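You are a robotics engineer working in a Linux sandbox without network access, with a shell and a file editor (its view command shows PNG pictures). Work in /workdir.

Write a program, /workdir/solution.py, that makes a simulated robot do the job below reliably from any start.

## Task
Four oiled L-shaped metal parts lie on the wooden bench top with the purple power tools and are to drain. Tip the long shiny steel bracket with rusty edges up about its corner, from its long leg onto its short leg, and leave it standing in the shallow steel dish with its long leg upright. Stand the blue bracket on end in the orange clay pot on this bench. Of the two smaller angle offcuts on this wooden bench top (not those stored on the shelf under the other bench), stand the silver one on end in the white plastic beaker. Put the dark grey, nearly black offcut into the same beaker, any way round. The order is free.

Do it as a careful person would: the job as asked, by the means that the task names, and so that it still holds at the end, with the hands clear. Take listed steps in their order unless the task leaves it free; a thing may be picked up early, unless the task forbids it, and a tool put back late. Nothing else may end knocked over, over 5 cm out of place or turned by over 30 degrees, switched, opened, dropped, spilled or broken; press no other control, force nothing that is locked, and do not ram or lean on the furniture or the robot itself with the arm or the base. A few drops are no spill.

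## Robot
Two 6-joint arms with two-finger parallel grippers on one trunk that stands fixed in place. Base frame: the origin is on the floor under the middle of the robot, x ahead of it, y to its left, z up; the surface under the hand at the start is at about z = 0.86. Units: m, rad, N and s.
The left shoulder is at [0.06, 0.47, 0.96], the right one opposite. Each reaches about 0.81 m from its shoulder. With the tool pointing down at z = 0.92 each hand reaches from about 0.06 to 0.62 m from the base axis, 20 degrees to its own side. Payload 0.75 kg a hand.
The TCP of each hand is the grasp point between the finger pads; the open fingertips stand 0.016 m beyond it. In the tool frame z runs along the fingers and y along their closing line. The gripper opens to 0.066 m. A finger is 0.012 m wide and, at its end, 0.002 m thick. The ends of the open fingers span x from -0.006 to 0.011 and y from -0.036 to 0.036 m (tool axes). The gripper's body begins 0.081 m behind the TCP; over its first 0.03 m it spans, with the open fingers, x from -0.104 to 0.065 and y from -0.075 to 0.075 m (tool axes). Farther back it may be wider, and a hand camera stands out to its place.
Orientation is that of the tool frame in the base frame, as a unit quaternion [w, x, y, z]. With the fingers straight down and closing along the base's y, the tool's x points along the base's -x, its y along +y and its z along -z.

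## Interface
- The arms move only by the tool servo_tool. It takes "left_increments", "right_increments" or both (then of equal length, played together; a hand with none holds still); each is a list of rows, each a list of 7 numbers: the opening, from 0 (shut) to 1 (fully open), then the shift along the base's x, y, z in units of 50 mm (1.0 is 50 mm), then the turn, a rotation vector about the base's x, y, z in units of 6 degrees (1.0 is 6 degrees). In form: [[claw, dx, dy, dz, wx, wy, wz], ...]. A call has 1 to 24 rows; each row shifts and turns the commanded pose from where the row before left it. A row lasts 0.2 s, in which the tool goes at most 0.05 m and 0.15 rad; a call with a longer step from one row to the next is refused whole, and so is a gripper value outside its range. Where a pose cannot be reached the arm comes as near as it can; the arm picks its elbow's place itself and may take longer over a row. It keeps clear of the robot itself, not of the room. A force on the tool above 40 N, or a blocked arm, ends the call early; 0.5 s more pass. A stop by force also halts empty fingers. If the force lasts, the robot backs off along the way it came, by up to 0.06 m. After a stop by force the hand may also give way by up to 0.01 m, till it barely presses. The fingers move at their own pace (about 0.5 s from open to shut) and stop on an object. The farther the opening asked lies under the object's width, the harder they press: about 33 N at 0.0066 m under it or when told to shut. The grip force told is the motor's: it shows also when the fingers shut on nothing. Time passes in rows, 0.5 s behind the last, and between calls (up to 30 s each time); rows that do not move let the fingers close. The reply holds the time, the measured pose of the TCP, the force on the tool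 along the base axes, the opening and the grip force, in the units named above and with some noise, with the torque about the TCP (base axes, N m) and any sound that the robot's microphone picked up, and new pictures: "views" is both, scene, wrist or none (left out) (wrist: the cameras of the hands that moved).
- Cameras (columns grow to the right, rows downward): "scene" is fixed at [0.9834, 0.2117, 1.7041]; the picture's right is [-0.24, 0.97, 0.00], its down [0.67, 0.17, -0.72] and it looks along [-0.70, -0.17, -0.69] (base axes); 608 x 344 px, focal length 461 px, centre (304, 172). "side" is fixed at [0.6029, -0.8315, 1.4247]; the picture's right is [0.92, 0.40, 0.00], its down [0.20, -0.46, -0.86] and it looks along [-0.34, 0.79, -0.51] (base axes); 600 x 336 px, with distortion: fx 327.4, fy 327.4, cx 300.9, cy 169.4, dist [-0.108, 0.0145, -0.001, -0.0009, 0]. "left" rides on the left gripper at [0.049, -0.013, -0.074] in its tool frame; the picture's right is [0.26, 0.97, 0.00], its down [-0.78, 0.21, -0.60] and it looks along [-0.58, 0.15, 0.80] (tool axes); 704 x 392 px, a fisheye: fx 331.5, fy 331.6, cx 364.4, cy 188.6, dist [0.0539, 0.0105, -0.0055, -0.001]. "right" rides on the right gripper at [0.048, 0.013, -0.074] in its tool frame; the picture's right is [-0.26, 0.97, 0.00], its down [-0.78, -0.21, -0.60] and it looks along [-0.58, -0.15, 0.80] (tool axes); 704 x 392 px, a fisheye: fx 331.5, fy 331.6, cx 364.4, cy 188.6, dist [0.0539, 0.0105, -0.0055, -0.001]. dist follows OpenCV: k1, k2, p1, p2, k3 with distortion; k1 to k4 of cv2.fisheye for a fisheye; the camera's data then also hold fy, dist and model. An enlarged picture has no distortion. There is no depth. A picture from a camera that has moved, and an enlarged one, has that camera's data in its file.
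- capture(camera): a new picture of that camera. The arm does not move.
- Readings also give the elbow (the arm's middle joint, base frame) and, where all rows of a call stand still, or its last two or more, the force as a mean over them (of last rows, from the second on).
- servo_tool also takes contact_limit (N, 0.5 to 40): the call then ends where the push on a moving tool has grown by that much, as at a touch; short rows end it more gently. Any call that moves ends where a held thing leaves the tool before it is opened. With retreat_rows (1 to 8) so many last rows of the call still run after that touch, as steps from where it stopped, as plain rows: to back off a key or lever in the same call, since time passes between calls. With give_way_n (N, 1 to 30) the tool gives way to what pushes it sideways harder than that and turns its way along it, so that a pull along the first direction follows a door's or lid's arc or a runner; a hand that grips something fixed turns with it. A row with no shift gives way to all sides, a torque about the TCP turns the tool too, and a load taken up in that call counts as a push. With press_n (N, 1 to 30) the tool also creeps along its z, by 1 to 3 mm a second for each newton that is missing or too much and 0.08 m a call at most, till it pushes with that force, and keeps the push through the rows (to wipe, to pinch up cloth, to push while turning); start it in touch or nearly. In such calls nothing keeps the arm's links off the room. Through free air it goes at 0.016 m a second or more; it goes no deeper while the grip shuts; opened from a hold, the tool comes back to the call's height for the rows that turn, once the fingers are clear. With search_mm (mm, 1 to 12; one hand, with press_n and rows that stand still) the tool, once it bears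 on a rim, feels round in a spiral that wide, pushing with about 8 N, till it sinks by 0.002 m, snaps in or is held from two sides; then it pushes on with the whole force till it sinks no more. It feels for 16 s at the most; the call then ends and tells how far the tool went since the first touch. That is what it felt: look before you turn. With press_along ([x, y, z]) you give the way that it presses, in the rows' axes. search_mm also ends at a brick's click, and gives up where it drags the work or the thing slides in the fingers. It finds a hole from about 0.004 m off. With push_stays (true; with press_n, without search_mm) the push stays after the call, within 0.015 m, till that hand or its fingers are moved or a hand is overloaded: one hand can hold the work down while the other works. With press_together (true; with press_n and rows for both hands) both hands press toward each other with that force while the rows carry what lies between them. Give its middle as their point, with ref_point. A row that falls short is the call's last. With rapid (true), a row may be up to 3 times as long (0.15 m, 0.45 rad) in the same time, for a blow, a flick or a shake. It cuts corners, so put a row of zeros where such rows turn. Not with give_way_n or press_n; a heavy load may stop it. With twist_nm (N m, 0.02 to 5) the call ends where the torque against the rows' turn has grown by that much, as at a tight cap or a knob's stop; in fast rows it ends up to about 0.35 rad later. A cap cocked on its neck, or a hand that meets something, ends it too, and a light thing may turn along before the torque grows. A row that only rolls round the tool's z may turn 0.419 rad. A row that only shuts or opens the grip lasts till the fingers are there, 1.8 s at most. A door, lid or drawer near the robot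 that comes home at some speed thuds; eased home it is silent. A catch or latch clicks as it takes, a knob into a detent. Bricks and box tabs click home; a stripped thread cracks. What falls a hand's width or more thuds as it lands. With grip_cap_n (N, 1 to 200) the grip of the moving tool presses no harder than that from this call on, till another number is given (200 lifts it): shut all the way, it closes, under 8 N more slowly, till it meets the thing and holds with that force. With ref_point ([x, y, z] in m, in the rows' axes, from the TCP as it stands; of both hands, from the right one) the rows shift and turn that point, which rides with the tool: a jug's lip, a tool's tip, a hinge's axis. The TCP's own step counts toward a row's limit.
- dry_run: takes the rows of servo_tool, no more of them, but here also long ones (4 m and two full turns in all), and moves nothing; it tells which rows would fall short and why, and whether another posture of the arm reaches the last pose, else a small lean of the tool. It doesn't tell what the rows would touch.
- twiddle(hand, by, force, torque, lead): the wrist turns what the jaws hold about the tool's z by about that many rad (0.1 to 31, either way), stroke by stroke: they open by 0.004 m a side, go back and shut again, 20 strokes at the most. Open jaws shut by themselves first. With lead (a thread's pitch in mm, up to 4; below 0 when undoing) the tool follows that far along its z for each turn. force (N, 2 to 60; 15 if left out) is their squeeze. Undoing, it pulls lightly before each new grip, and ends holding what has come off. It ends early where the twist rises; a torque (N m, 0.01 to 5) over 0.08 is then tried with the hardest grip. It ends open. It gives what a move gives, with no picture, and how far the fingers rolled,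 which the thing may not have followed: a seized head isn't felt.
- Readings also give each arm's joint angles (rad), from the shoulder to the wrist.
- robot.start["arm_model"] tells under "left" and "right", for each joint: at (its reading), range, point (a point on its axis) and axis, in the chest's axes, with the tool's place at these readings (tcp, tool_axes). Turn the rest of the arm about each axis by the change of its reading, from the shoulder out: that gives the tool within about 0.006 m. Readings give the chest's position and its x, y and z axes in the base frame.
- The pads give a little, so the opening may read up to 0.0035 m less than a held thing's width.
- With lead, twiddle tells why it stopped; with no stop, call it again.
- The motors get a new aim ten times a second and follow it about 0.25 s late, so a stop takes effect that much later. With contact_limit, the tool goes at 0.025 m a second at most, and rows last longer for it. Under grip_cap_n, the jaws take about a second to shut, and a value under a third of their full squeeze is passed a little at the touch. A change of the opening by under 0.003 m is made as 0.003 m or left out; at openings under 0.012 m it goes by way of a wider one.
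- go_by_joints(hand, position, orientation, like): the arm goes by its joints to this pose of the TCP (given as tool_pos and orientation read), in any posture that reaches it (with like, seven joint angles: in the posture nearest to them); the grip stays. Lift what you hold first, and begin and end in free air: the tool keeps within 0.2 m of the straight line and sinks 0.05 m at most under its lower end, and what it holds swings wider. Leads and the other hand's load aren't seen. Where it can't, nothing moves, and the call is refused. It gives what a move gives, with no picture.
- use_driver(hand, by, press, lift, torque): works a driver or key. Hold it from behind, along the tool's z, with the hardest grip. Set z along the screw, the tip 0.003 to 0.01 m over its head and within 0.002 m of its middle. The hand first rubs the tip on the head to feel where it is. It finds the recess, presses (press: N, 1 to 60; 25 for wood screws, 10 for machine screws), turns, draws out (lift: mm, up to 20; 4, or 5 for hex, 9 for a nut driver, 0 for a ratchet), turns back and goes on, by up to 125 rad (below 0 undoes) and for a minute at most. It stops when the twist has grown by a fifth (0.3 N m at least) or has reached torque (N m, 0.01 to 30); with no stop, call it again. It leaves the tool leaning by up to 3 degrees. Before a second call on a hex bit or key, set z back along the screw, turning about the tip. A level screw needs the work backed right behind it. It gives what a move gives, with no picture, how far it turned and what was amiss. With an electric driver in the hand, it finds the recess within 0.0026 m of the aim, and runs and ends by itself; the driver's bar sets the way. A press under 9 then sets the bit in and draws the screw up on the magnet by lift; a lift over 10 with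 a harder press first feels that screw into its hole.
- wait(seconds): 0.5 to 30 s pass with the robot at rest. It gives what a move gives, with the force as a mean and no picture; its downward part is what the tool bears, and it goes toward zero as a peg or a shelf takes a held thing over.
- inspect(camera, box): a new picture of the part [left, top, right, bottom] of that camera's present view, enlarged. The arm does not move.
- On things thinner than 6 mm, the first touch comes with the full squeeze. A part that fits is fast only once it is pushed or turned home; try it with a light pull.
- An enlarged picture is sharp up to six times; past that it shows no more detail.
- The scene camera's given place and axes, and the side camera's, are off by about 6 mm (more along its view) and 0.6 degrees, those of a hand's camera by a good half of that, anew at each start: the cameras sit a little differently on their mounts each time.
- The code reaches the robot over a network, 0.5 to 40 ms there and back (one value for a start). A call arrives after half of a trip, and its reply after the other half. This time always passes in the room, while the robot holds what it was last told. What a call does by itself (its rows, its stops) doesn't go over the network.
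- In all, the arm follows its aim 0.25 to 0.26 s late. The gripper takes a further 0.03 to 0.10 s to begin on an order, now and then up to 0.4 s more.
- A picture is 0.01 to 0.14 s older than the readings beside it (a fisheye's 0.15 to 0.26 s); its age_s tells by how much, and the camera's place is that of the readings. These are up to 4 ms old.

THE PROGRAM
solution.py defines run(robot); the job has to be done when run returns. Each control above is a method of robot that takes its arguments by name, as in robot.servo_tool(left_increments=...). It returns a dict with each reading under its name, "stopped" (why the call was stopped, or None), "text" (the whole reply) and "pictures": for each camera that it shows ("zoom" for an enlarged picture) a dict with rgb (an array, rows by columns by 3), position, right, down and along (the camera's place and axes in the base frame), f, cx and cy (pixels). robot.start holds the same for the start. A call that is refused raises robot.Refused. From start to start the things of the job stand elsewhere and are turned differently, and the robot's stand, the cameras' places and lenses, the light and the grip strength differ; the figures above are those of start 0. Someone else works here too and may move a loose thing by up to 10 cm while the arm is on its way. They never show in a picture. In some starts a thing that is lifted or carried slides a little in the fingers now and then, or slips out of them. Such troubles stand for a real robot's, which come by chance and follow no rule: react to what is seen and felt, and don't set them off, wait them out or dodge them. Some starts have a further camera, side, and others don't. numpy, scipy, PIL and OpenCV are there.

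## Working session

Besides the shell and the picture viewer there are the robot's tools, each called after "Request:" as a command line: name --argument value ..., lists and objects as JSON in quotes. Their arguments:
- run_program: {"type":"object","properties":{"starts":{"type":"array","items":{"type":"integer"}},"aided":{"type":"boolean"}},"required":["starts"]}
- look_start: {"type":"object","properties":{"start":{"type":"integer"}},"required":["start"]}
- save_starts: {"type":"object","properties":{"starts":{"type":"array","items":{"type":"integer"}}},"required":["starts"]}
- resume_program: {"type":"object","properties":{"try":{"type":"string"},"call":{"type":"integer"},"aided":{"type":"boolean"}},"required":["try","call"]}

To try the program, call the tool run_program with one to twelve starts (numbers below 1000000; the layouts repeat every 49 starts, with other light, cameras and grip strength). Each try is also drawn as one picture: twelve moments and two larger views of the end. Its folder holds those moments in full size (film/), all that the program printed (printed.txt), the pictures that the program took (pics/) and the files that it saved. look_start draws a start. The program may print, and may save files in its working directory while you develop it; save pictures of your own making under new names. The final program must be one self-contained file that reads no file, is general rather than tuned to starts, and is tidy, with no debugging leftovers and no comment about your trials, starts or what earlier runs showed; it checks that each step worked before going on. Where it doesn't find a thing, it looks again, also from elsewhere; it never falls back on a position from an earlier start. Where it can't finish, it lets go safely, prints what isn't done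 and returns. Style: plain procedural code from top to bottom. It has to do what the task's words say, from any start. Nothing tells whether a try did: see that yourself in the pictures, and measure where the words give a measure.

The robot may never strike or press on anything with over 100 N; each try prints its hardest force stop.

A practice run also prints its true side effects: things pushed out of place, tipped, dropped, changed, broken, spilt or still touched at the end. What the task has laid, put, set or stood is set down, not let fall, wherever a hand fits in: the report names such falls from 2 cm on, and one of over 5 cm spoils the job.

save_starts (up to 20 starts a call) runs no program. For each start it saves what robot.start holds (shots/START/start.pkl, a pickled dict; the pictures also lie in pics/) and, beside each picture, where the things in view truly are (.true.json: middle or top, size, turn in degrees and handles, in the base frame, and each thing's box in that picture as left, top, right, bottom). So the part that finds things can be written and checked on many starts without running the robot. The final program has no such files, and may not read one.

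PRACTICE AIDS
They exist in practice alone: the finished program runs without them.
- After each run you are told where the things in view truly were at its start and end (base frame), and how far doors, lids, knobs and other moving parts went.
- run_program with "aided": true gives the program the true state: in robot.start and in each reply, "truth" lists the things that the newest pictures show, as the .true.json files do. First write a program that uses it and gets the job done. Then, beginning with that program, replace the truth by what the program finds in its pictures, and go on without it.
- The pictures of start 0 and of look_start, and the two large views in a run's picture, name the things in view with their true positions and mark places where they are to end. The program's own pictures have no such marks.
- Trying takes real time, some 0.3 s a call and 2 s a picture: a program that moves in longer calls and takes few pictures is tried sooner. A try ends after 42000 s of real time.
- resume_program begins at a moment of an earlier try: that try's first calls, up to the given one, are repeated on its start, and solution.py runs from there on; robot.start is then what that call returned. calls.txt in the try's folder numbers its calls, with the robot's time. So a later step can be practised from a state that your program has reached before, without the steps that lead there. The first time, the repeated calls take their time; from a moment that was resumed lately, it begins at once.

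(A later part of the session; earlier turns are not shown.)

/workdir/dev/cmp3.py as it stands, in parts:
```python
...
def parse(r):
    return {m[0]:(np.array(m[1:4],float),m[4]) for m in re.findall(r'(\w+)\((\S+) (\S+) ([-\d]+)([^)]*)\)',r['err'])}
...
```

Request:
run_program --starts '[2101,3217,4333,5449,6565,7681,8797,9913,11029,12145,13261,14377]'

```text
start 2101: the program ran to its end; ended at 368 s after 357 calls; force stops 0; side effects: none; picture: runs/026_start2101/film.png
truly, at the start (base frame, m): gate bracket middle [0.415, -0.121, 0.885], turned -33.0 degrees; steel parts dish middle [0.475, -0.327, 0.876], turned 164.0 degrees; powder coated bracket middle [0.575, 0.126, 0.882], turned 87.0 degrees; clay pot middle [0.586, 0.342, 0.906], turned 13.0 degrees; angle offcut middle [0.374, 0.119, 0.875], turned -99.0 degrees; plastic beaker middle [0.404, 0.375, 0.93], turned 102.0 degrees; angle offcut middle [0.454, 0.072, 0.875], turned 72.0 degrees
truly, at the end (base frame, m): gate bracket middle [0.476, -0.324, 0.944], turned -79.0 degrees; steel parts dish middle [0.475, -0.327, 0.876], turned 164.0 degrees; powder coated bracket middle [0.586, 0.341, 0.937], turned 63.0 degrees; clay pot middle [0.586, 0.342, 0.906], turned 13.0 degrees; angle offcut middle [0.39, 0.361, 0.944], turned -164.0 degrees; plastic beaker middle [0.404, 0.375, 0.93], turned 102.0 degrees; angle offcut middle [0.418, 0.392, 0.944], turned 18.0 degrees
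truly, parts that move: driver drill chuck turns from 0 (shut) to 360 (open) degrees: 0 at the start, 0 to 0 on the way, 0 at the end; driver drill trigger slides from 0 (shut) to 7 (open) mm: -0 at the start, -0 to -0 on the way, -0 at the end; right batten screw slides from 0 (shut) to 20 (open) mm: 20 at the start, 20 to 20 on the way, 20 at the end; driver drill direction slider slides from 0 (shut) to 6 (open) mm: 0 at the start, 0 to 0 on the way, 0 at the end; bits drawer slides from 0 (shut) to 350 (open) mm: 0 at the start, 0 to 0 on the way, 0 at the end; pack G release button slides from 0 (shut) to 3 (open) mm: -0 at the start, -0 to -0 on the way, -0 at the end; pack H release button slides from 0 (shut) to 3 (open) mm: -0 at the start, -0 to -0 on the way, -0 at the end; heat gun trigger slides from 0 (shut) to 7 (open) mm: -0 at the start, -0 to -0 on the way, -0 at the end
Setback: the steel bracket isn't where it was
Done: the steel bracket standing in the steel dish
Done: the blue bracket standing in the clay pot
Done: the silver offcut standing in the beaker
Done: the dark offcut standing in the beaker

start 3217: the program ran to its end; ended at 364 s after 332 calls; force stops 0; side effects: none; picture: runs/026_start3217/film.png
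truly, at the start (base frame, m): gate bracket middle [0.528, -0.114, 0.885], turned -178.0 degrees; steel parts dish middle [0.508, -0.375, 0.876], turned -132.0 degrees; powder coated bracket middle [0.555, 0.217, 0.882], turned 79.0 degrees; clay pot middle [0.575, 0.385, 0.906], turned 90.0 degrees; angle offcut middle [0.401, 0.109, 0.875], turned -110.0 degrees; plastic beaker middle [0.406, 0.355, 0.93], turned 3.0 degrees; angle offcut middle [0.485, 0.1, 0.875], turned -90.0 degrees
truly, at the end (base frame, m): gate bracket middle [0.509, -0.374, 0.944], turned 152.0 degrees; steel parts dish middle [0.508, -0.375, 0.876], turned -132.0 degrees; powder coated bracket middle [0.576, 0.383, 0.938], turned 118.0 degrees; clay pot middle [0.575, 0.385, 0.906], turned 91.0 degrees; angle offcut middle [0.423, 0.336, 0.944], turned -148.0 degrees; plastic beaker middle [0.406, 0.355, 0.93], turned 3.0 degrees; angle offcut middle [0.423, 0.365, 0.944], turned -148.0 degrees
truly, parts that move: driver drill chuck turns from 0 (shut) to 360 (open) degrees: 0 at the start, 0 to 0 on the way, 0 at the end; heat gun trigger slides from 0 (shut) to 7 (open) mm: -0 at the start, -0 to -0 on the way, -0 at the end; driver drill trigger slides from 0 (shut) to 7 (open) mm: -0 at the start, -0 to -0 on the way, -0 at the end; bits drawer slides from 0 (shut) to 350 (open) mm: 0 at the start, 0 to 0 on the way, 0 at the end; right batten screw slides from 0 (shut) to 20 (open) mm: 20 at the start, 20 to 20 on the way, 20 at the end; pack H release button slides from 0 (shut) to 3 (open) mm: -0 at the start, -0 to -0 on the way, -0 at the end; driver drill direction slider slides from 0 (shut) to 6 (open) mm: 0 at the start, 0 to 0 on the way, 0 at the end; left batten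 screw slides from 0 (shut) to 20 (open) mm: 0 at the start, 0 to 0 on the way, 0 at the end
Setback: the blue bracket isn't where it was
Done: the steel bracket standing in the steel dish
Done: the blue bracket standing in the clay pot
Done: the silver offcut standing in the beaker
Done: the dark offcut standing in the beaker

start 4333: the program ran to its end; ended at 390 s after 355 calls; force stops 0; side effects: none; picture: runs/026_start4333/film.png
truly, at the start (base frame, m): gate bracket middle [0.424, -0.14, 0.885], turned -99.0 degrees; steel parts dish middle [0.573, -0.34, 0.876], turned -172.0 degrees; powder coated bracket middle [0.563, 0.143, 0.882], turned -110.0 degrees; clay pot middle [0.591, 0.376, 0.906], turned 92.0 degrees; angle offcut middle [0.395, 0.102, 0.875], turned -87.0 degrees; plastic beaker middle [0.444, 0.36, 0.93], turned 85.0 degrees; angle offcut middle [0.485, 0.1, 0.875], turned -90.0 degrees
truly, at the end (base frame, m): gate bracket middle [0.575, -0.34, 0.944], turned -114.0 degrees; steel parts dish middle [0.573, -0.34, 0.876], turned -172.0 degrees; powder coated bracket middle [0.592, 0.374, 0.937], turned 118.0 degrees; clay pot middle [0.591, 0.376, 0.906], turned 92.0 degrees; angle offcut middle [0.462, 0.372, 0.944], turned 171.0 degrees; plastic beaker middle [0.445, 0.36, 0.93], turned 85.0 degrees; angle offcut middle [0.459, 0.341, 0.944], turned 171.0 degrees
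truly, parts that move: driver drill chuck turns from 0 (shut) to 360 (open) degrees: 0 at the start, 0 to 0 on the way, 0 at the end; heat gun trigger slides from 0 (shut) to 7 (open) mm: -0 at the start, -0 to -0 on the way, -0 at the end; pack H release button slides from 0 (shut) to 3 (open) mm: -0 at the start, -0 to -0 on the way, -0 at the end; bits drawer slides from 0 (shut) to 350 (open) mm: 0 at the start, 0 to 0 on the way, 0 at the end; right batten screw slides from 0 (shut) to 20 (open) mm: 20 at the start, 20 to 20 on the way, 20 at the end; pack G release button slides from 0 (shut) to 3 (open) mm: -0 at the start, -0 to -0 on the way, -0 at the end; driver drill trigger slides from 0 (shut) to 7 (open) mm: -0 at the start, -0 to -0 on the way, -0 at the end; left batten screw slides from 0 (shut) to 20 (open) mm: 0 at the start, 0 to 0 on the way, 0 at the end
Setback: stopped in row 6 (left hand): the held thing left the tool; the commanded pose is now the measured one
Done: the steel bracket standing in the steel dish
Done: the blue bracket standing in the clay pot
Done: the silver offcut standing in the beaker
Done: the dark offcut standing in the beaker

start 5449: the program ran to its end; ended at 409 s after 388 calls; force stops 0; side effects: none; picture: runs/026_start5449/film.png
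truly, at the start (base frame, m): gate bracket middle [0.421, -0.172, 0.885], turned 173.0 degrees; steel parts dish middle [0.563, -0.34, 0.876], turned 5.0 degrees; powder coated bracket middle [0.578, 0.002, 0.882], turned -132.0 degrees; clay pot middle [0.586, 0.241, 0.906], turned -12.0 degrees; angle offcut middle [0.379, 0.026, 0.875], turned 110.0 degrees; plastic beaker middle [0.429, 0.314, 0.93], turned -155.0 degrees; angle offcut middle [0.482, -0.018, 0.875], turned 81.0 degrees; driver drill chuck middle [0.665, -0.086, 1.036], turned to 0.0 degrees (shut 0.0, open 360.0)
truly, at the end (base frame, m): gate bracket middle [0.563, -0.34, 0.944], turned 137.0 degrees; steel parts dish middle [0.563, -0.34, 0.876], turned 5.0 degrees; powder coated bracket middle [0.594, 0.245, 0.928], turned -155.0 degrees; clay pot middle [0.586, 0.241, 0.906], turned -13.0 degrees; angle offcut middle [0.413, 0.33, 0.944], turned 63.0 degrees; plastic beaker middle [0.429, 0.314, 0.93], turned -155.0 degrees; angle offcut middle [0.442, 0.329, 0.944], turned 63.0 degrees
truly, parts that move: driver drill chuck turns from 0 (shut) to 360 (open) degrees: 0 at the start, 0 to 0 on the way, 0 at the end; left batten screw slides from 0 (shut) to 20 (open) mm: 0 at the start, 0 to 0 on the way, 0 at the end; pack H release button slides from 0 (shut) to 3 (open) mm: -0 at the start, -0 to -0 on the way, -0 at the end; driver drill trigger slides from 0 (shut) to 7 (open) mm: -0 at the start, -0 to -0 on the way, -0 at the end; driver drill direction slider slides from 0 (shut) to 6 (open) mm: 0 at the start, 0 to 0 on the way, 0 at the end; right batten screw slides from 0 (shut) to 20 (open) mm: 20 at the start, 20 to 20 on the way, 20 at the end; pack G release button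 slides from 0 (shut) to 3 (open) mm: -0 at the start, -0 to -0 on the way, -0 at the end; bits drawer slides from 0 (shut) to 350 (open) mm: 0 at the start, 0 to 0 on the way, 0 at the end
Done: the steel bracket standing in the steel dish
Done: the blue bracket standing in the clay pot
Done: the silver offcut standing in the beaker
Done: the dark offcut standing in the beaker

start 6565: the program ran to its end; ended at 494 s after 472 calls; force stops 0; side effects: none; picture: runs/026_start6565/film.png
truly, at the start (base frame, m): gate bracket middle [0.313, -0.179, 0.885], turned 168.0 degrees; steel parts dish middle [0.328, -0.364, 0.876], turned 73.0 degrees; powder coated bracket middle [0.472, 0.03, 0.882], turned -153.0 degrees; clay pot middle [0.492, 0.271, 0.906], turned 43.0 degrees; angle offcut middle [0.315, -0.024, 0.875], turned -105.0 degrees; plastic beaker middle [0.332, 0.21, 0.93], turned 169.0 degrees; angle offcut middle [0.385, 0.0, 0.875], turned -90.0 degrees; driver drill chuck middle [0.565, -0.135, 1.036], turned to 0.0 degrees (shut 0.0, open 360.0); sponge middle [0.565, 0.43, 0.878]; spare trimmer guard middle [0.557, 0.62, 0.873], turned -90.0 degrees; middle batten screw middle [0.565, 0.02, 0.904], slid to 0.0 (shut 0.0, open 0.02); heat gun trigger middle [0.6, -0.34, 0.992], slid to -0.0 (shut 0.0, open 0.007); driver drill trigger middle [0.66, -0.17, 0.994], slid to -0.0 (shut 0.0, open 0.007)
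truly, at the end (base frame, m): gate bracket middle [0.33, -0.366, 0.944], turned 142.0 degrees; steel parts dish middle [0.328, -0.364, 0.876], turned 73.0 degrees; powder coated bracket middle [0.493, 0.271, 0.94], turned -159.0 degrees; clay pot middle [0.492, 0.271, 0.906], turned 43.0 degrees; angle offcut middle [0.331, 0.186, 0.944], turned -163.0 degrees; plastic beaker middle [0.332, 0.21, 0.93], turned 169.0 degrees; angle offcut middle [0.354, 0.21, 0.944], turned -163.0 degrees; spare trimmer guard middle [0.557, 0.62, 0.873], turned -90.0 degrees; heat gun trigger middle [0.6, -0.34, 0.992], slid to -0.0 (shut 0.0, open 0.007); glue gun trigger middle [0.63, -0.7, 0.992], slid to -0.0 (shut 0.0, open 0.007); sponge middle [0.565, 0.43, 0.878]; heat gun middle [0.605, -0.341, 0.99], turned -10.0 degrees; glue gun switch middle [0.67, -0.702, 1.077], turned to -25.0 degrees (shut -25.0, open 25.0); glue gun middle [0.66, -0.697, 0.987], turned 5.0 degrees; spliced cable piece middle [0.6, -0.53, 0.864], turned -87.0 degrees
truly, parts that move: driver drill chuck turns from 0 (shut) to 360 (open) degrees: 0 at the start, 0 to 0 on the way, 0 at the end; middle batten screw slides from 0 (shut) to 20 (open) mm: 0 at the start, 0 to 0 on the way, 0 at the end; heat gun trigger slides from 0 (shut) to 7 (open) mm: -0 at the start, -0 to -0 on the way, -0 at the end; driver drill trigger slides from 0 (shut) to 7 (open) mm: -0 at the start, -0 to -0 on the way, -0 at the end; left batten screw slides from 0 (shut) to 20 (open) mm: 0 at the start, 0 to 0 on the way, 0 at the end; bits drawer slides from 0 (shut) to 350 (open) mm: 0 at the start, 0 to 0 on the way, 0 at the end; right batten screw slides from 0 (shut) to 20 (open) mm: 20 at the start, 20 to 20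 on the way, 20 at the end; pack H release button slides from 0 (shut) to 3 (open) mm: -0 at the start, -0 to -0 on the way, -0 at the end
Done: the steel bracket standing in the steel dish
Done: the blue bracket standing in the clay pot
Done: the silver offcut standing in the beaker
Done: the dark offcut standing in the beaker

start 7681: the program ran to its end; ended at 544 s after 461 calls; force stops 0; side effects: none; picture: runs/026_start7681/film.png
truly, at the start (base frame, m): gate bracket middle [0.508, -0.333, 0.885], turned 19.0 degrees; steel parts dish middle [0.398, -0.53, 0.876], turned 33.0 degrees; powder coated bracket middle [0.529, -0.145, 0.882], turned 103.0 degrees; clay pot middle [0.528, -0.003, 0.906], turned 7.0 degrees; angle offcut middle [0.339, -0.041, 0.875], turned 118.0 degrees; plastic beaker middle [0.356, 0.162, 0.93], turned 158.0 degrees; angle offcut middle [0.373, -0.202, 0.875], turned 10.0 degrees; driver drill chuck middle [0.615, -0.286, 1.036], turned to 0.0 degrees (shut 0.0, open 360.0); spare trimmer guard middle [0.608, 0.47, 0.873], turned -90.0 degrees
truly, at the end (base frame, m): gate bracket middle [0.399, -0.529, 0.944], turned 4.0 degrees; steel parts dish middle [0.398, -0.53, 0.876], turned 33.0 degrees; powder coated bracket middle [0.53, -0.003, 0.941], turned -163.0 degrees; clay pot middle [0.528, -0.003, 0.906], turned 7.0 degrees; angle offcut middle [0.378, 0.165, 0.944], turned 38.0 degrees; plastic beaker middle [0.356, 0.162, 0.93], turned 158.0 degrees; angle offcut middle [0.334, 0.164, 0.944], turned -142.0 degrees; heat gun trigger middle [0.65, -0.49, 0.992], slid to -0.0 (shut 0.0, open 0.007); heat gun middle [0.655, -0.491, 0.99], turned -10.0 degrees; driver drill chuck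 middle [0.615, -0.286, 1.036], turned to 0.0 degrees (shut 0.0, open 360.0)
truly, parts that move: driver drill chuck turns from 0 (shut) to 360 (open) degrees: 0 at the start, 0 to 0 on the way, 0 at the end; middle batten screw slides from 0 (shut) to 20 (open) mm: 0 at the start, 0 to 0 on the way, 0 at the end; right batten screw slides from 0 (shut) to 20 (open) mm: 20 at the start, 20 to 20 on the way, 20 at the end; left batten screw slides from 0 (shut) to 20 (open) mm: 0 at the start, 0 to 0 on the way, 0 at the end; driver drill trigger slides from 0 (shut) to 7 (open) mm: -0 at the start, -0 to -0 on the way, -0 at the end; bits drawer slides from 0 (shut) to 350 (open) mm: 0 at the start, 0 to 0 on the way, 0 at the end; driver drill direction slider slides from 0 (shut) to 6 (open) mm: 0 at the start, 0 to 0 on the way, 0 at the end; pack G release button slides from 0 (shut) to 3 (open) mm: -0 at the start, -0 to -0 on the way, -0 at the end
Done: the steel bracket standing in the steel dish
Done: the blue bracket standing in the clay pot
Done: the silver offcut standing in the beaker
Done: the dark offcut standing in the beaker

start 8797: the program ran to its end; ended at 499 s after 445 calls; force stops 0; side effects: none; picture: runs/026_start8797/film.png
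truly, at the start (base frame, m): gate bracket middle [0.574, -0.116, 0.885], turned 167.0 degrees; steel parts dish middle [0.541, -0.325, 0.876], turned 66.0 degrees; powder coated bracket middle [0.557, 0.114, 0.882], turned -82.0 degrees; clay pot middle [0.586, 0.33, 0.906], turned 30.0 degrees; angle offcut middle [0.391, 0.089, 0.875], turned 90.0 degrees; plastic beaker middle [0.423, 0.317, 0.93], turned 16.0 degrees; angle offcut middle [0.457, 0.111, 0.875], turned -88.0 degrees; driver drill chuck middle [0.665, -0.035, 1.036], turned to 0.0 degrees (shut 0.0, open 360.0)
truly, at the end (base frame, m): gate bracket middle [0.541, -0.325, 0.944], turned 165.0 degrees; steel parts dish middle [0.541, -0.325, 0.876], turned 66.0 degrees; powder coated bracket middle [0.585, 0.331, 0.937], turned -19.0 degrees; clay pot middle [0.586, 0.33, 0.906], turned 30.0 degrees; angle offcut middle [0.438, 0.296, 0.944], turned -148.0 degrees; plastic beaker middle [0.423, 0.317, 0.93], turned 16.0 degrees; angle offcut middle [0.439, 0.33, 0.944], turned -148.0 degrees
truly, parts that move: driver drill chuck turns from 0 (shut) to 360 (open) degrees: 0 at the start, 0 to 0 on the way, 0 at the end; left batten screw slides from 0 (shut) to 20 (open) mm: 0 at the start, 0 to 0 on the way, 0 at the end; pack H release button slides from 0 (shut) to 3 (open) mm: -0 at the start, -0 to -0 on the way, -0 at the end; driver drill trigger slides from 0 (shut) to 7 (open) mm: -0 at the start, -0 to -0 on the way, -0 at the end; right batten screw slides from 0 (shut) to 20 (open) mm: 20 at the start, 20 to 20 on the way, 20 at the end; pack G release button slides from 0 (shut) to 3 (open) mm: -0 at the start, -0 to -0 on the way, -0 at the end; heat gun trigger slides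 from 0 (shut) to 7 (open) mm: -0 at the start, -0 to -0 on the way, -0 at the end; driver drill direction slider slides from 0 (shut) to 6 (open) mm: 0 at the start, 0 to 0 on the way, 0 at the end
Setback: the blue bracket isn't where it was
Done: the steel bracket standing in the steel dish
Done: the blue bracket standing in the clay pot
Done: the silver offcut standing in the beaker
Done: the dark offcut standing in the beaker

start 9913: the program ran to its end; ended at 378 s after 351 calls; force stops 0; side effects: none; picture: runs/026_start9913/film.png
truly, at the start (base frame, m): gate bracket middle [0.444, -0.127, 0.885], turned -59.0 degrees; steel parts dish middle [0.498, -0.325, 0.876], turned 136.0 degrees; powder coated bracket middle [0.551, 0.1, 0.882], turned -106.0 degrees; clay pot middle [0.59, 0.403, 0.906], turned 174.0 degrees; angle offcut middle [0.42, 0.112, 0.875], turned -74.0 degrees; plastic beaker middle [0.44, 0.418, 0.93], turned -74.0 degrees; angle offcut middle [0.485, 0.1, 0.875], turned -90.0 degrees
truly, at the end (base frame, m): gate bracket middle [0.499, -0.323, 0.944], turned -87.0 degrees; steel parts dish middle [0.498, -0.325, 0.876], turned 136.0 degrees; powder coated bracket middle [0.591, 0.404, 0.939], turned -105.0 degrees; clay pot middle [0.591, 0.403, 0.906], turned 174.0 degrees; angle offcut middle [0.441, 0.395, 0.944], turned -131.0 degrees; plastic beaker middle [0.44, 0.418, 0.93], turned -74.0 degrees; angle offcut middle [0.457, 0.429, 0.944], turned -131.0 degrees
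truly, parts that move: driver drill chuck turns from 0 (shut) to 360 (open) degrees: 0 at the start, 0 to 0 on the way, 0 at the end; pack H release button slides from 0 (shut) to 3 (open) mm: -0 at the start, -0 to -0 on the way, -0 at the end; driver drill trigger slides from 0 (shut) to 7 (open) mm: -0 at the start, -0 to -0 on the way, -0 at the end; right batten screw slides from 0 (shut) to 20 (open) mm: 20 at the start, 20 to 20 on the way, 20 at the end; heat gun trigger slides from 0 (shut) to 7 (open) mm: -0 at the start, -0 to -0 on the way, -0 at the end; left batten screw slides from 0 (shut) to 20 (open) mm: 0 at the start, 0 to 0 on the way, 0 at the end; middle batten screw slides from 0 (shut) to 20 (open) mm: 0 at the start, 0 to 0 on the way, 0 at the end; trimmer spares drawer slides from 0 (shut) to 350 (open) mm: 0 at the start, 0 to 0 on the way, 0 at the end
Done: the steel bracket standing in the steel dish
Done: the blue bracket standing in the clay pot
Done: the silver offcut standing in the beaker
Done: the dark offcut standing in the beaker

start 11029: the program ran to its end; ended at 494 s after 465 calls; force stops 0; side effects: none; picture: runs/026_start11029/film.png
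truly, at the start (base frame, m): gate bracket middle [0.452, -0.079, 0.885], turned -35.0 degrees; steel parts dish middle [0.529, -0.335, 0.876], turned -137.0 degrees; powder coated bracket middle [0.563, 0.138, 0.882], turned -99.0 degrees; clay pot middle [0.582, 0.368, 0.906], turned -138.0 degrees; angle offcut middle [0.42, 0.1, 0.875], turned -90.0 degrees; plastic beaker middle [0.418, 0.331, 0.93], turned 74.0 degrees; angle offcut middle [0.483, 0.124, 0.875], turned 75.0 degrees
truly, at the end (base frame, m): gate bracket middle [0.528, -0.337, 0.944], turned -57.0 degrees; steel parts dish middle [0.529, -0.335, 0.876], turned -137.0 degrees; powder coated bracket middle [0.586, 0.374, 0.929], turned -118.0 degrees; clay pot middle [0.582, 0.367, 0.906], turned -138.0 degrees; angle offcut middle [0.421, 0.31, 0.944], turned -13.0 degrees; plastic beaker middle [0.418, 0.331, 0.93], turned 74.0 degrees; angle offcut middle [0.432, 0.343, 0.944], turned -8.0 degrees
truly, parts that move: driver drill chuck turns from 0 (shut) to 360 (open) degrees: 0 at the start, 0 to 0 on the way, 0 at the end; heat gun trigger slides from 0 (shut) to 7 (open) mm: -0 at the start, -0 to -0 on the way, -0 at the end; pack H release button slides from 0 (shut) to 3 (open) mm: -0 at the start, -0 to -0 on the way, -0 at the end; right batten screw slides from 0 (shut) to 20 (open) mm: 20 at the start, 20 to 20 on the way, 20 at the end; driver drill trigger slides from 0 (shut) to 7 (open) mm: -0 at the start, -0 to -0 on the way, -0 at the end; pack G release button slides from 0 (shut) to 3 (open) mm: -0 at the start, -0 to -0 on the way, -0 at the end; driver drill direction slider slides from 0 (shut) to 6 (open) mm: 0 at the start, 0 to 0 on the way, 0 at the end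; left batten screw slides from 0 (shut) to 20 (open) mm: 0 at the start, 0 to 0 on the way, 0 at the end
Done: the steel bracket standing in the steel dish
Done: the blue bracket standing in the clay pot
Done: the silver offcut standing in the beaker
Done: the dark offcut standing in the beaker

start 12145: the program ran to its end; ended at 515 s after 434 calls; force stops 0; side effects: none; picture: runs/026_start12145/film.png
truly, at the start (base frame, m): gate bracket middle [0.457, -0.215, 0.885], turned 56.0 degrees; steel parts dish middle [0.51, -0.393, 0.876], turned -84.0 degrees; powder coated bracket middle [0.583, 0.062, 0.882], turned 59.0 degrees; clay pot middle [0.56, 0.329, 0.906], turned -171.0 degrees; angle offcut middle [0.381, 0.088, 0.875], turned -110.0 degrees; plastic beaker middle [0.41, 0.313, 0.93], turned 100.0 degrees; angle offcut middle [0.542, 0.191, 0.875], turned 10.0 degrees
truly, at the end (base frame, m): gate bracket middle [0.51, -0.392, 0.944], turned 26.0 degrees; steel parts dish middle [0.51, -0.393, 0.876], turned -84.0 degrees; powder coated bracket middle [0.562, 0.321, 0.928], turned 105.0 degrees; clay pot middle [0.56, 0.329, 0.906], turned -171.0 degrees; angle offcut middle [0.427, 0.323, 0.944], turned 141.0 degrees; plastic beaker middle [0.41, 0.313, 0.93], turned 100.0 degrees; angle offcut middle [0.412, 0.291, 0.944], turned 141.0 degrees
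truly, parts that move: driver drill chuck turns from 0 (shut) to 360 (open) degrees: 0 at the start, 0 to 0 on the way, 0 at the end; driver drill trigger slides from 0 (shut) to 7 (open) mm: -0 at the start, -0 to -0 on the way, -0 at the end; right batten screw slides from 0 (shut) to 20 (open) mm: 20 at the start, 20 to 20 on the way, 20 at the end; pack G release button slides from 0 (shut) to 3 (open) mm: -0 at the start, -0 to -0 on the way, -0 at the end; heat gun trigger slides from 0 (shut) to 7 (open) mm: -0 at the start, -0 to -0 on the way, -0 at the end; pack H release button slides from 0 (shut) to 3 (open) mm: -0 at the start, -0 to -0 on the way, -0 at the end; driver drill direction slider slides from 0 (shut) to 6 (open) mm: 0 at the start, 0 to 0 on the way, 0 at the end; left batten screw slides from 0 (shut) to 20 (open) mm: 0 at the start, 0 to 0 on the way, 0 at the end
Setback: stopped in row 8 (left hand): the held thing left the tool; the commanded pose is now the measured one
Done: the steel bracket standing in the steel dish
Done: the blue bracket standing in the clay pot
Done: the silver offcut standing in the beaker
Done: the dark offcut standing in the beaker

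start 13261: the program ran to its end; ended at 509 s after 462 calls; force stops 0; side effects: none; picture: runs/026_start13261/film.png
truly, at the start (base frame, m): gate bracket middle [0.469, -0.148, 0.885], turned -166.0 degrees; steel parts dish middle [0.515, -0.398, 0.876], turned -32.0 degrees; powder coated bracket middle [0.526, 0.028, 0.882], turned 45.0 degrees; clay pot middle [0.535, 0.23, 0.906], turned -90.0 degrees; angle offcut middle [0.317, 0.068, 0.875], turned 93.0 degrees; plastic beaker middle [0.391, 0.242, 0.93], turned 65.0 degrees; angle offcut middle [0.381, 0.025, 0.875], turned -89.0 degrees; driver drill chuck middle [0.615, -0.085, 1.036], turned to 0.0 degrees (shut 0.0, open 360.0)
truly, at the end (base frame, m): gate bracket middle [0.515, -0.398, 0.944], turned 129.0 degrees; steel parts dish middle [0.515, -0.398, 0.876], turned -32.0 degrees; powder coated bracket middle [0.535, 0.231, 0.941], turned 80.0 degrees; clay pot middle [0.535, 0.232, 0.906], turned -90.0 degrees; angle offcut middle [0.392, 0.218, 0.944], turned -168.0 degrees; plastic beaker middle [0.391, 0.242, 0.93], turned 65.0 degrees; angle offcut middle [0.408, 0.254, 0.944], turned -168.0 degrees; glue gun trigger middle [0.68, -0.65, 0.992], slid to -0.0 (shut 0.0, open 0.007); sponge middle [0.615, 0.48, 0.878]
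truly, parts that move: driver drill chuck turns from 0 (shut) to 360 (open) degrees: 0 at the start, 0 to 0 on the way, 0 at the end; heat gun trigger slides from 0 (shut) to 7 (open) mm: -0 at the start, -0 to -0 on the way, -0 at the end; bits drawer slides from 0 (shut) to 350 (open) mm: 0 at the start, 0 to 0 on the way, 0 at the end; pack H release button slides from 0 (shut) to 3 (open) mm: -0 at the start, -0 to -0 on the way, -0 at the end; pack G release button slides from 0 (shut) to 3 (open) mm: -0 at the start, -0 to -0 on the way, -0 at the end; right batten screw slides from 0 (shut) to 20 (open) mm: 20 at the start, 20 to 20 on the way, 20 at the end; middle batten screw slides from 0 (shut) to 20 (open) mm: 0 at the start, 0 to 0 on the way, 0 at the end; left batten screw slides from 0 (shut) to 20 (open) mm: 0 at the start, 0 to 0 on the way, 0 at the end
Done: the steel bracket standing in the steel dish
Done: the blue bracket standing in the clay pot
Done: the silver offcut standing in the beaker
Done: the dark offcut standing in the beaker

start 14377: the program ran to its end; ended at 474 s after 452 calls; force stops 0; side effects: none; picture: runs/026_start14377/film.png
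truly, at the start (base frame, m): gate bracket middle [0.261, -0.169, 0.885], turned 33.0 degrees; steel parts dish middle [0.341, -0.362, 0.876], turned 100.0 degrees; powder coated bracket middle [0.425, 0.027, 0.882], turned 63.0 degrees; clay pot middle [0.435, 0.293, 0.906], turned -44.0 degrees; angle offcut middle [0.258, 0.021, 0.875], turned 85.0 degrees; plastic beaker middle [0.268, 0.233, 0.93], turned -36.0 degrees; angle offcut middle [0.349, 0.035, 0.875], turned -94.0 degrees; heat gun trigger middle [0.55, -0.29, 0.992], slid to -0.0 (shut 0.0, open 0.007); heat gun middle [0.555, -0.291, 0.99], turned -10.0 degrees; glue gun trigger middle [0.58, -0.65, 0.992], slid to -0.0 (shut 0.0, open 0.007); glue gun switch middle [0.62, -0.652, 1.077], turned to -25.0 degrees (shut -25.0, open 25.0); driver drill chuck middle [0.515, -0.085, 1.036], turned to 0.0 degrees (shut 0.0, open 360.0); spliced cable piece middle [0.55, -0.48, 0.864], turned -87.0 degrees; glue gun middle [0.61, -0.647, 0.987], turned 5.0 degrees; middle batten screw middle [0.515, 0.07, 0.904], slid to 0.0 (shut 0.0, open 0.02); pack H release button middle [0.532, -0.287, 0.881], slid to -0.0 (shut 0.0, open 0.003)
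truly, at the end (base frame, m): gate bracket middle [0.342, -0.362, 0.944], turned 7.0 degrees; steel parts dish middle [0.341, -0.362, 0.876], turned 100.0 degrees; powder coated bracket middle [0.434, 0.292, 0.94], turned 39.0 degrees; clay pot middle [0.435, 0.293, 0.906], turned -43.0 degrees; angle offcut middle [0.266, 0.207, 0.944], turned 172.0 degrees; plastic beaker middle [0.268, 0.233, 0.93], turned -36.0 degrees; angle offcut middle [0.29, 0.23, 0.944], turned 172.0 degrees; glue gun switch middle [0.62, -0.652, 1.077], turned to -25.0 degrees (shut -25.0, open 25.0); glue gun trigger middle [0.58, -0.65, 0.992], slid to -0.0 (shut 0.0, open 0.007); glue gun middle [0.61, -0.647, 0.987], turned 5.0 degrees; sponge middle [0.515, 0.48, 0.878]; spare trimmer guard middle [0.507, 0.67, 0.873], turned -90.0 degrees; heat gun trigger middle [0.55, -0.29, 0.992], slid to -0.0 (shut 0.0, open 0.007); spliced cable piece middle [0.55, -0.48, 0.864], turned -87.0 degrees; heat gun middle [0.555, -0.291, 0.99], turned -10.0 degrees; pack J release button middle [0.562, -0.652, 0.881], slid to -0.0 (shut 0.0, open 0.003)
truly, parts that move: heat gun trigger slides from 0 (shut) to 7 (open) mm: -0 at the start, -0 to -0 on the way, -0 at the end; glue gun trigger slides from 0 (shut) to 7 (open) mm: -0 at the start, -0 to -0 on the way, -0 at the end; glue gun switch turns from -25 (shut) to 25 (open) degrees: -25 at the start, -25 to -25 on the way, -25 at the end; driver drill chuck turns from 0 (shut) to 360 (open) degrees: 0 at the start, 0 to 0 on the way, 0 at the end; middle batten screw slides from 0 (shut) to 20 (open) mm: 0 at the start, 0 to 0 on the way, 0 at the end; pack H release button slides from 0 (shut) to 3 (open) mm: -0 at the start, -0 to -0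 on the way, -0 at the end; driver drill trigger slides from 0 (shut) to 7 (open) mm: -0 at the start, -0 to -0 on the way, -0 at the end; driver drill direction slider slides from 0 (shut) to 6 (open) mm: 0 at the start, 0 to 0 on the way, 0 at the end
Done: the steel bracket standing in the steel dish
Done: the blue bracket standing in the clay pot
Done: the silver offcut standing in the beaker
Done: the dark offcut standing in the beaker
```

```bash
cd /workdir; cmp solution.py dev/sol_026.py && echo same; grep -c Setback runs/026_start*/printed.txt; python - <<'E'
import glob,cv2,numpy as np
fs=sorted(glob.glob('runs/026_start*'),key=lambda f:int(f.split('start')[1]))
print(cv2.imread(fs[0]+'/film.png').shape, sorted(glob.glob(fs[0]+'/film/*'))[-3:])
ims=[]
for f in fs:
    im=cv2.imread(sorted(glob.glob(f+'/film/*s.png'))[-1]);im=cv2.resize(im,(600,int(600*im.shape[0]/im.shape[1])),interpolation=cv2.INTER_AREA)
    cv2.putText(im,f.split('start')[1],(8,24),0,0.8,(0,255,255),2);ims.append(im)
cv2.imwrite('/tmp/ends.png',np.vstack([np.hstack(ims[k:k+3]) for k in range(0,12,3)]))
E
```

```text
same
runs/026_start11029/printed.txt:0
runs/026_start12145/printed.txt:1
runs/026_start13261/printed.txt:0
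runs/026_start14377/printed.txt:0
runs/026_start2101/printed.txt:1
runs/026_start3217/printed.txt:1
runs/026_start4333/printed.txt:1
runs/026_start5449/printed.txt:0
runs/026_start6565/printed.txt:0
runs/026_start7681/printed.txt:0
runs/026_start8797/printed.txt:1
runs/026_start9913/printed.txt:0
(1000, 1280, 3) ['runs/026_start2101/film/09_260s.png', 'runs/026_start2101/film/10_328s.png', 'runs/026_start2101/film/11_368s.png']
```

View /tmp/ends.png

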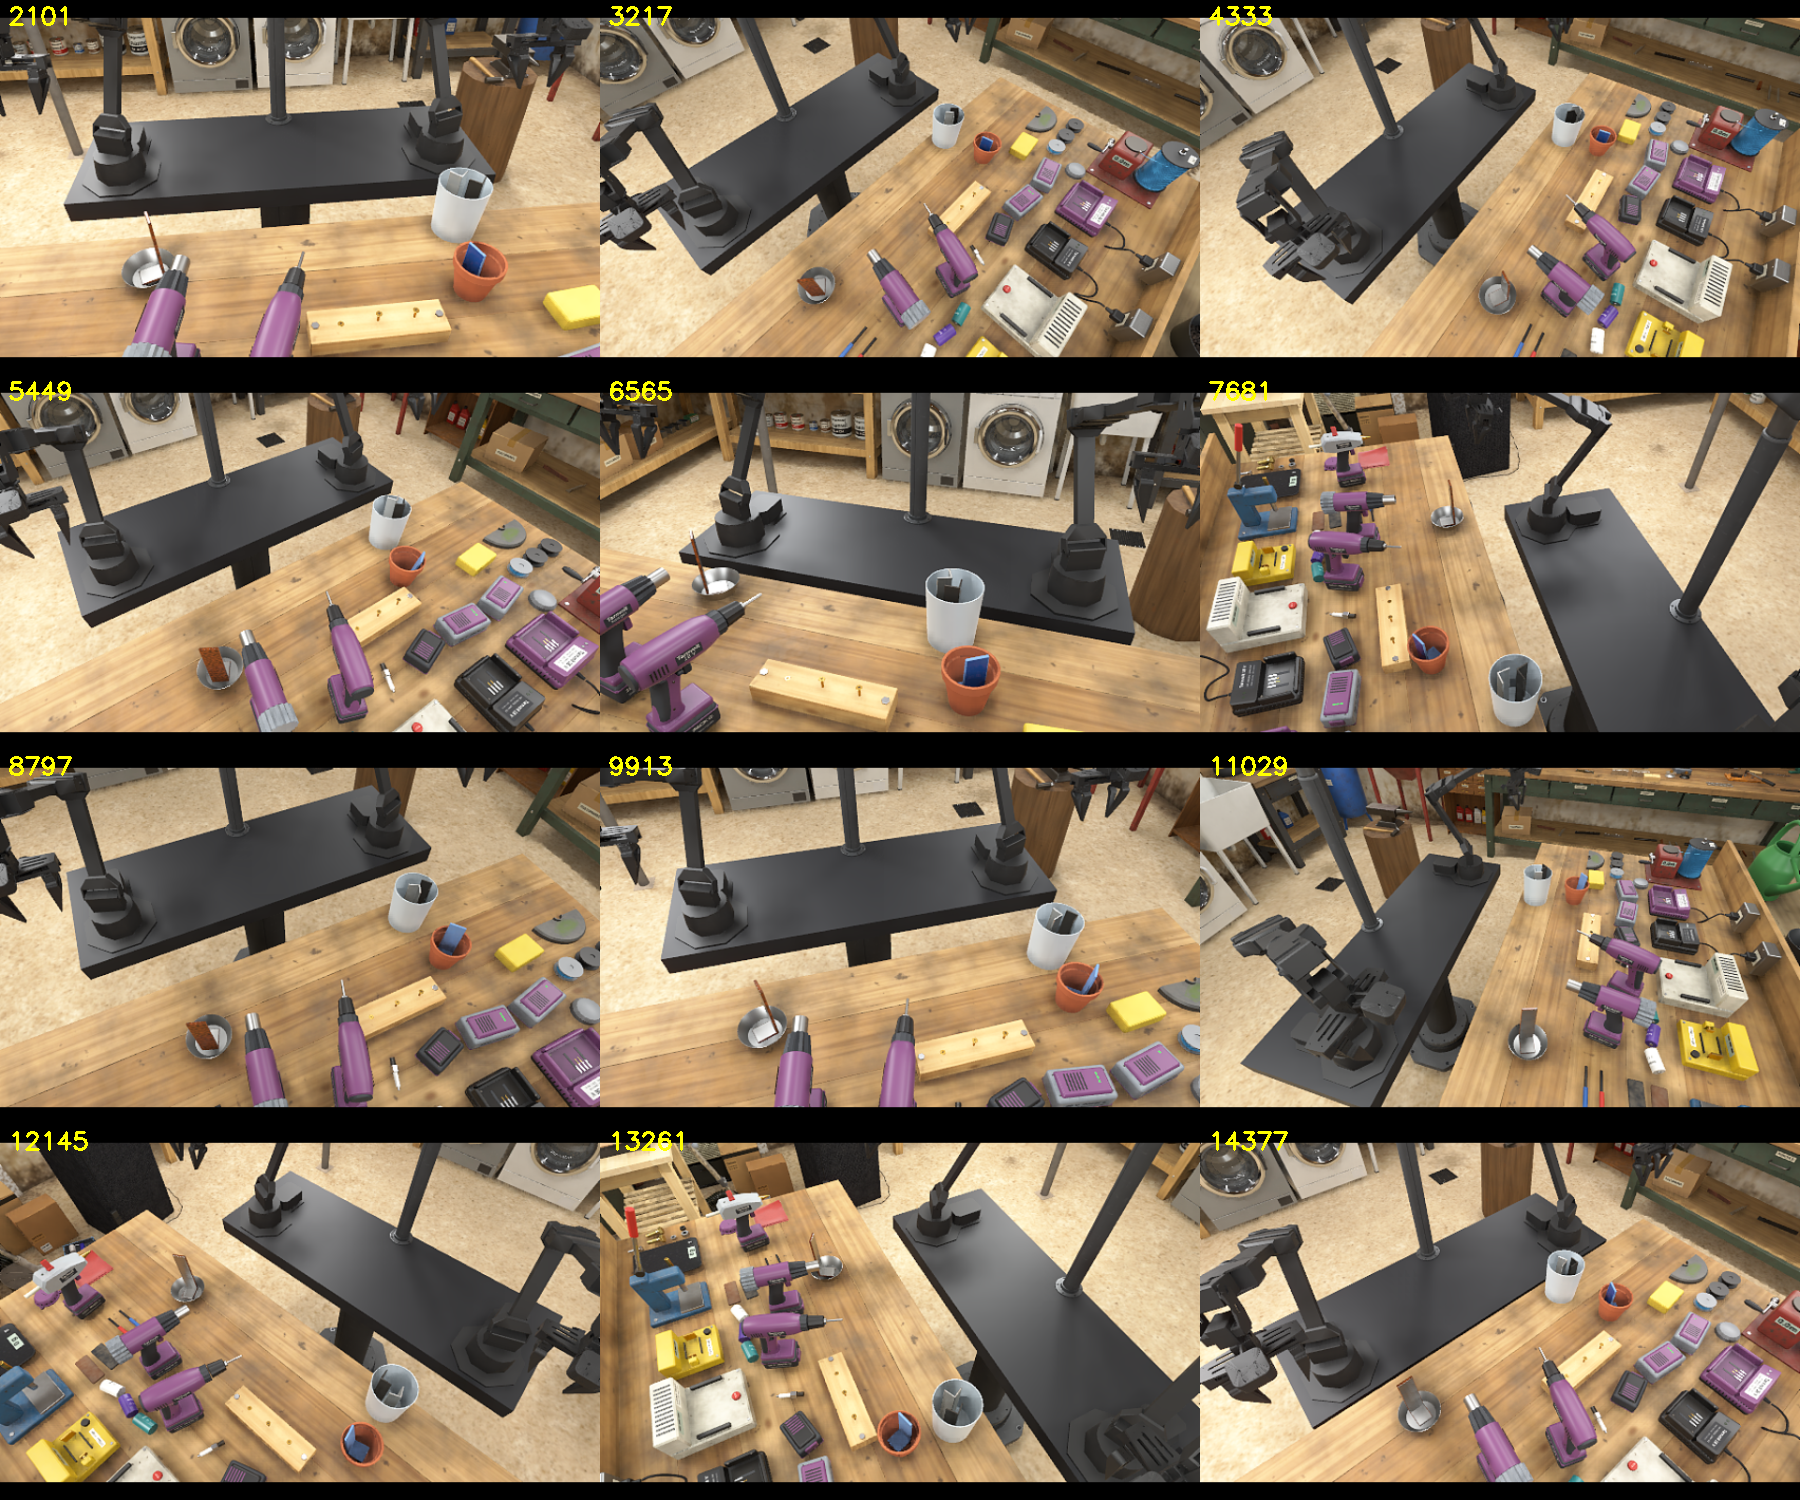

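View /workdir/runs/026_start12145/film.png

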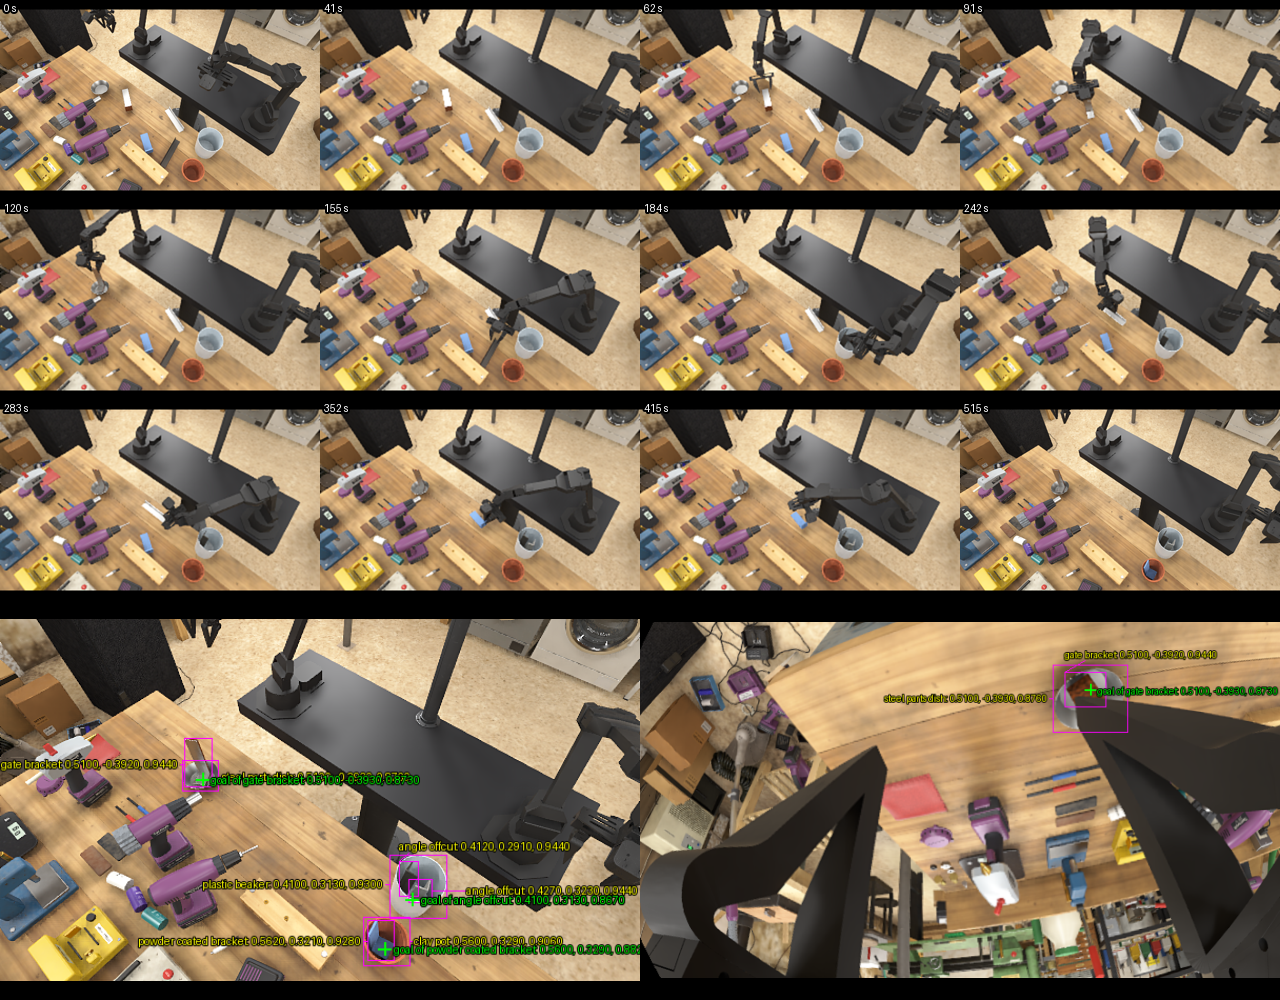

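```bash
cd /workdir && cmp solution.py dev/sol_026.py && echo "identical to tested version" && python3 -c "import ast;t=ast.parse(open('solution.py').read());print('parses; has run:',any(getattr(n,'name','')=='run' for n in t.body))" && wc -l solution.py && grep -nE "^(import|from) |open\(|truth|pickle|print\(" solution.py
```

```text
identical to tested version
parses; has run: True
2203 solution.py
8:from contextlib import suppress
9:from types import SimpleNamespace as Record
11:import cv2
12:import numpy as np
13:from numpy.linalg import inv, norm
14:from scipy.sparse.csgraph import dijkstra
15:from scipy.spatial.distance import cdist
16:from scipy.spatial.transform import Rotation
2187:            print(f"Setback: {setback}")
2203:        print(f"{state}: {TITLE[name]} standing in {TITLE[GOAL[name]]}")
```

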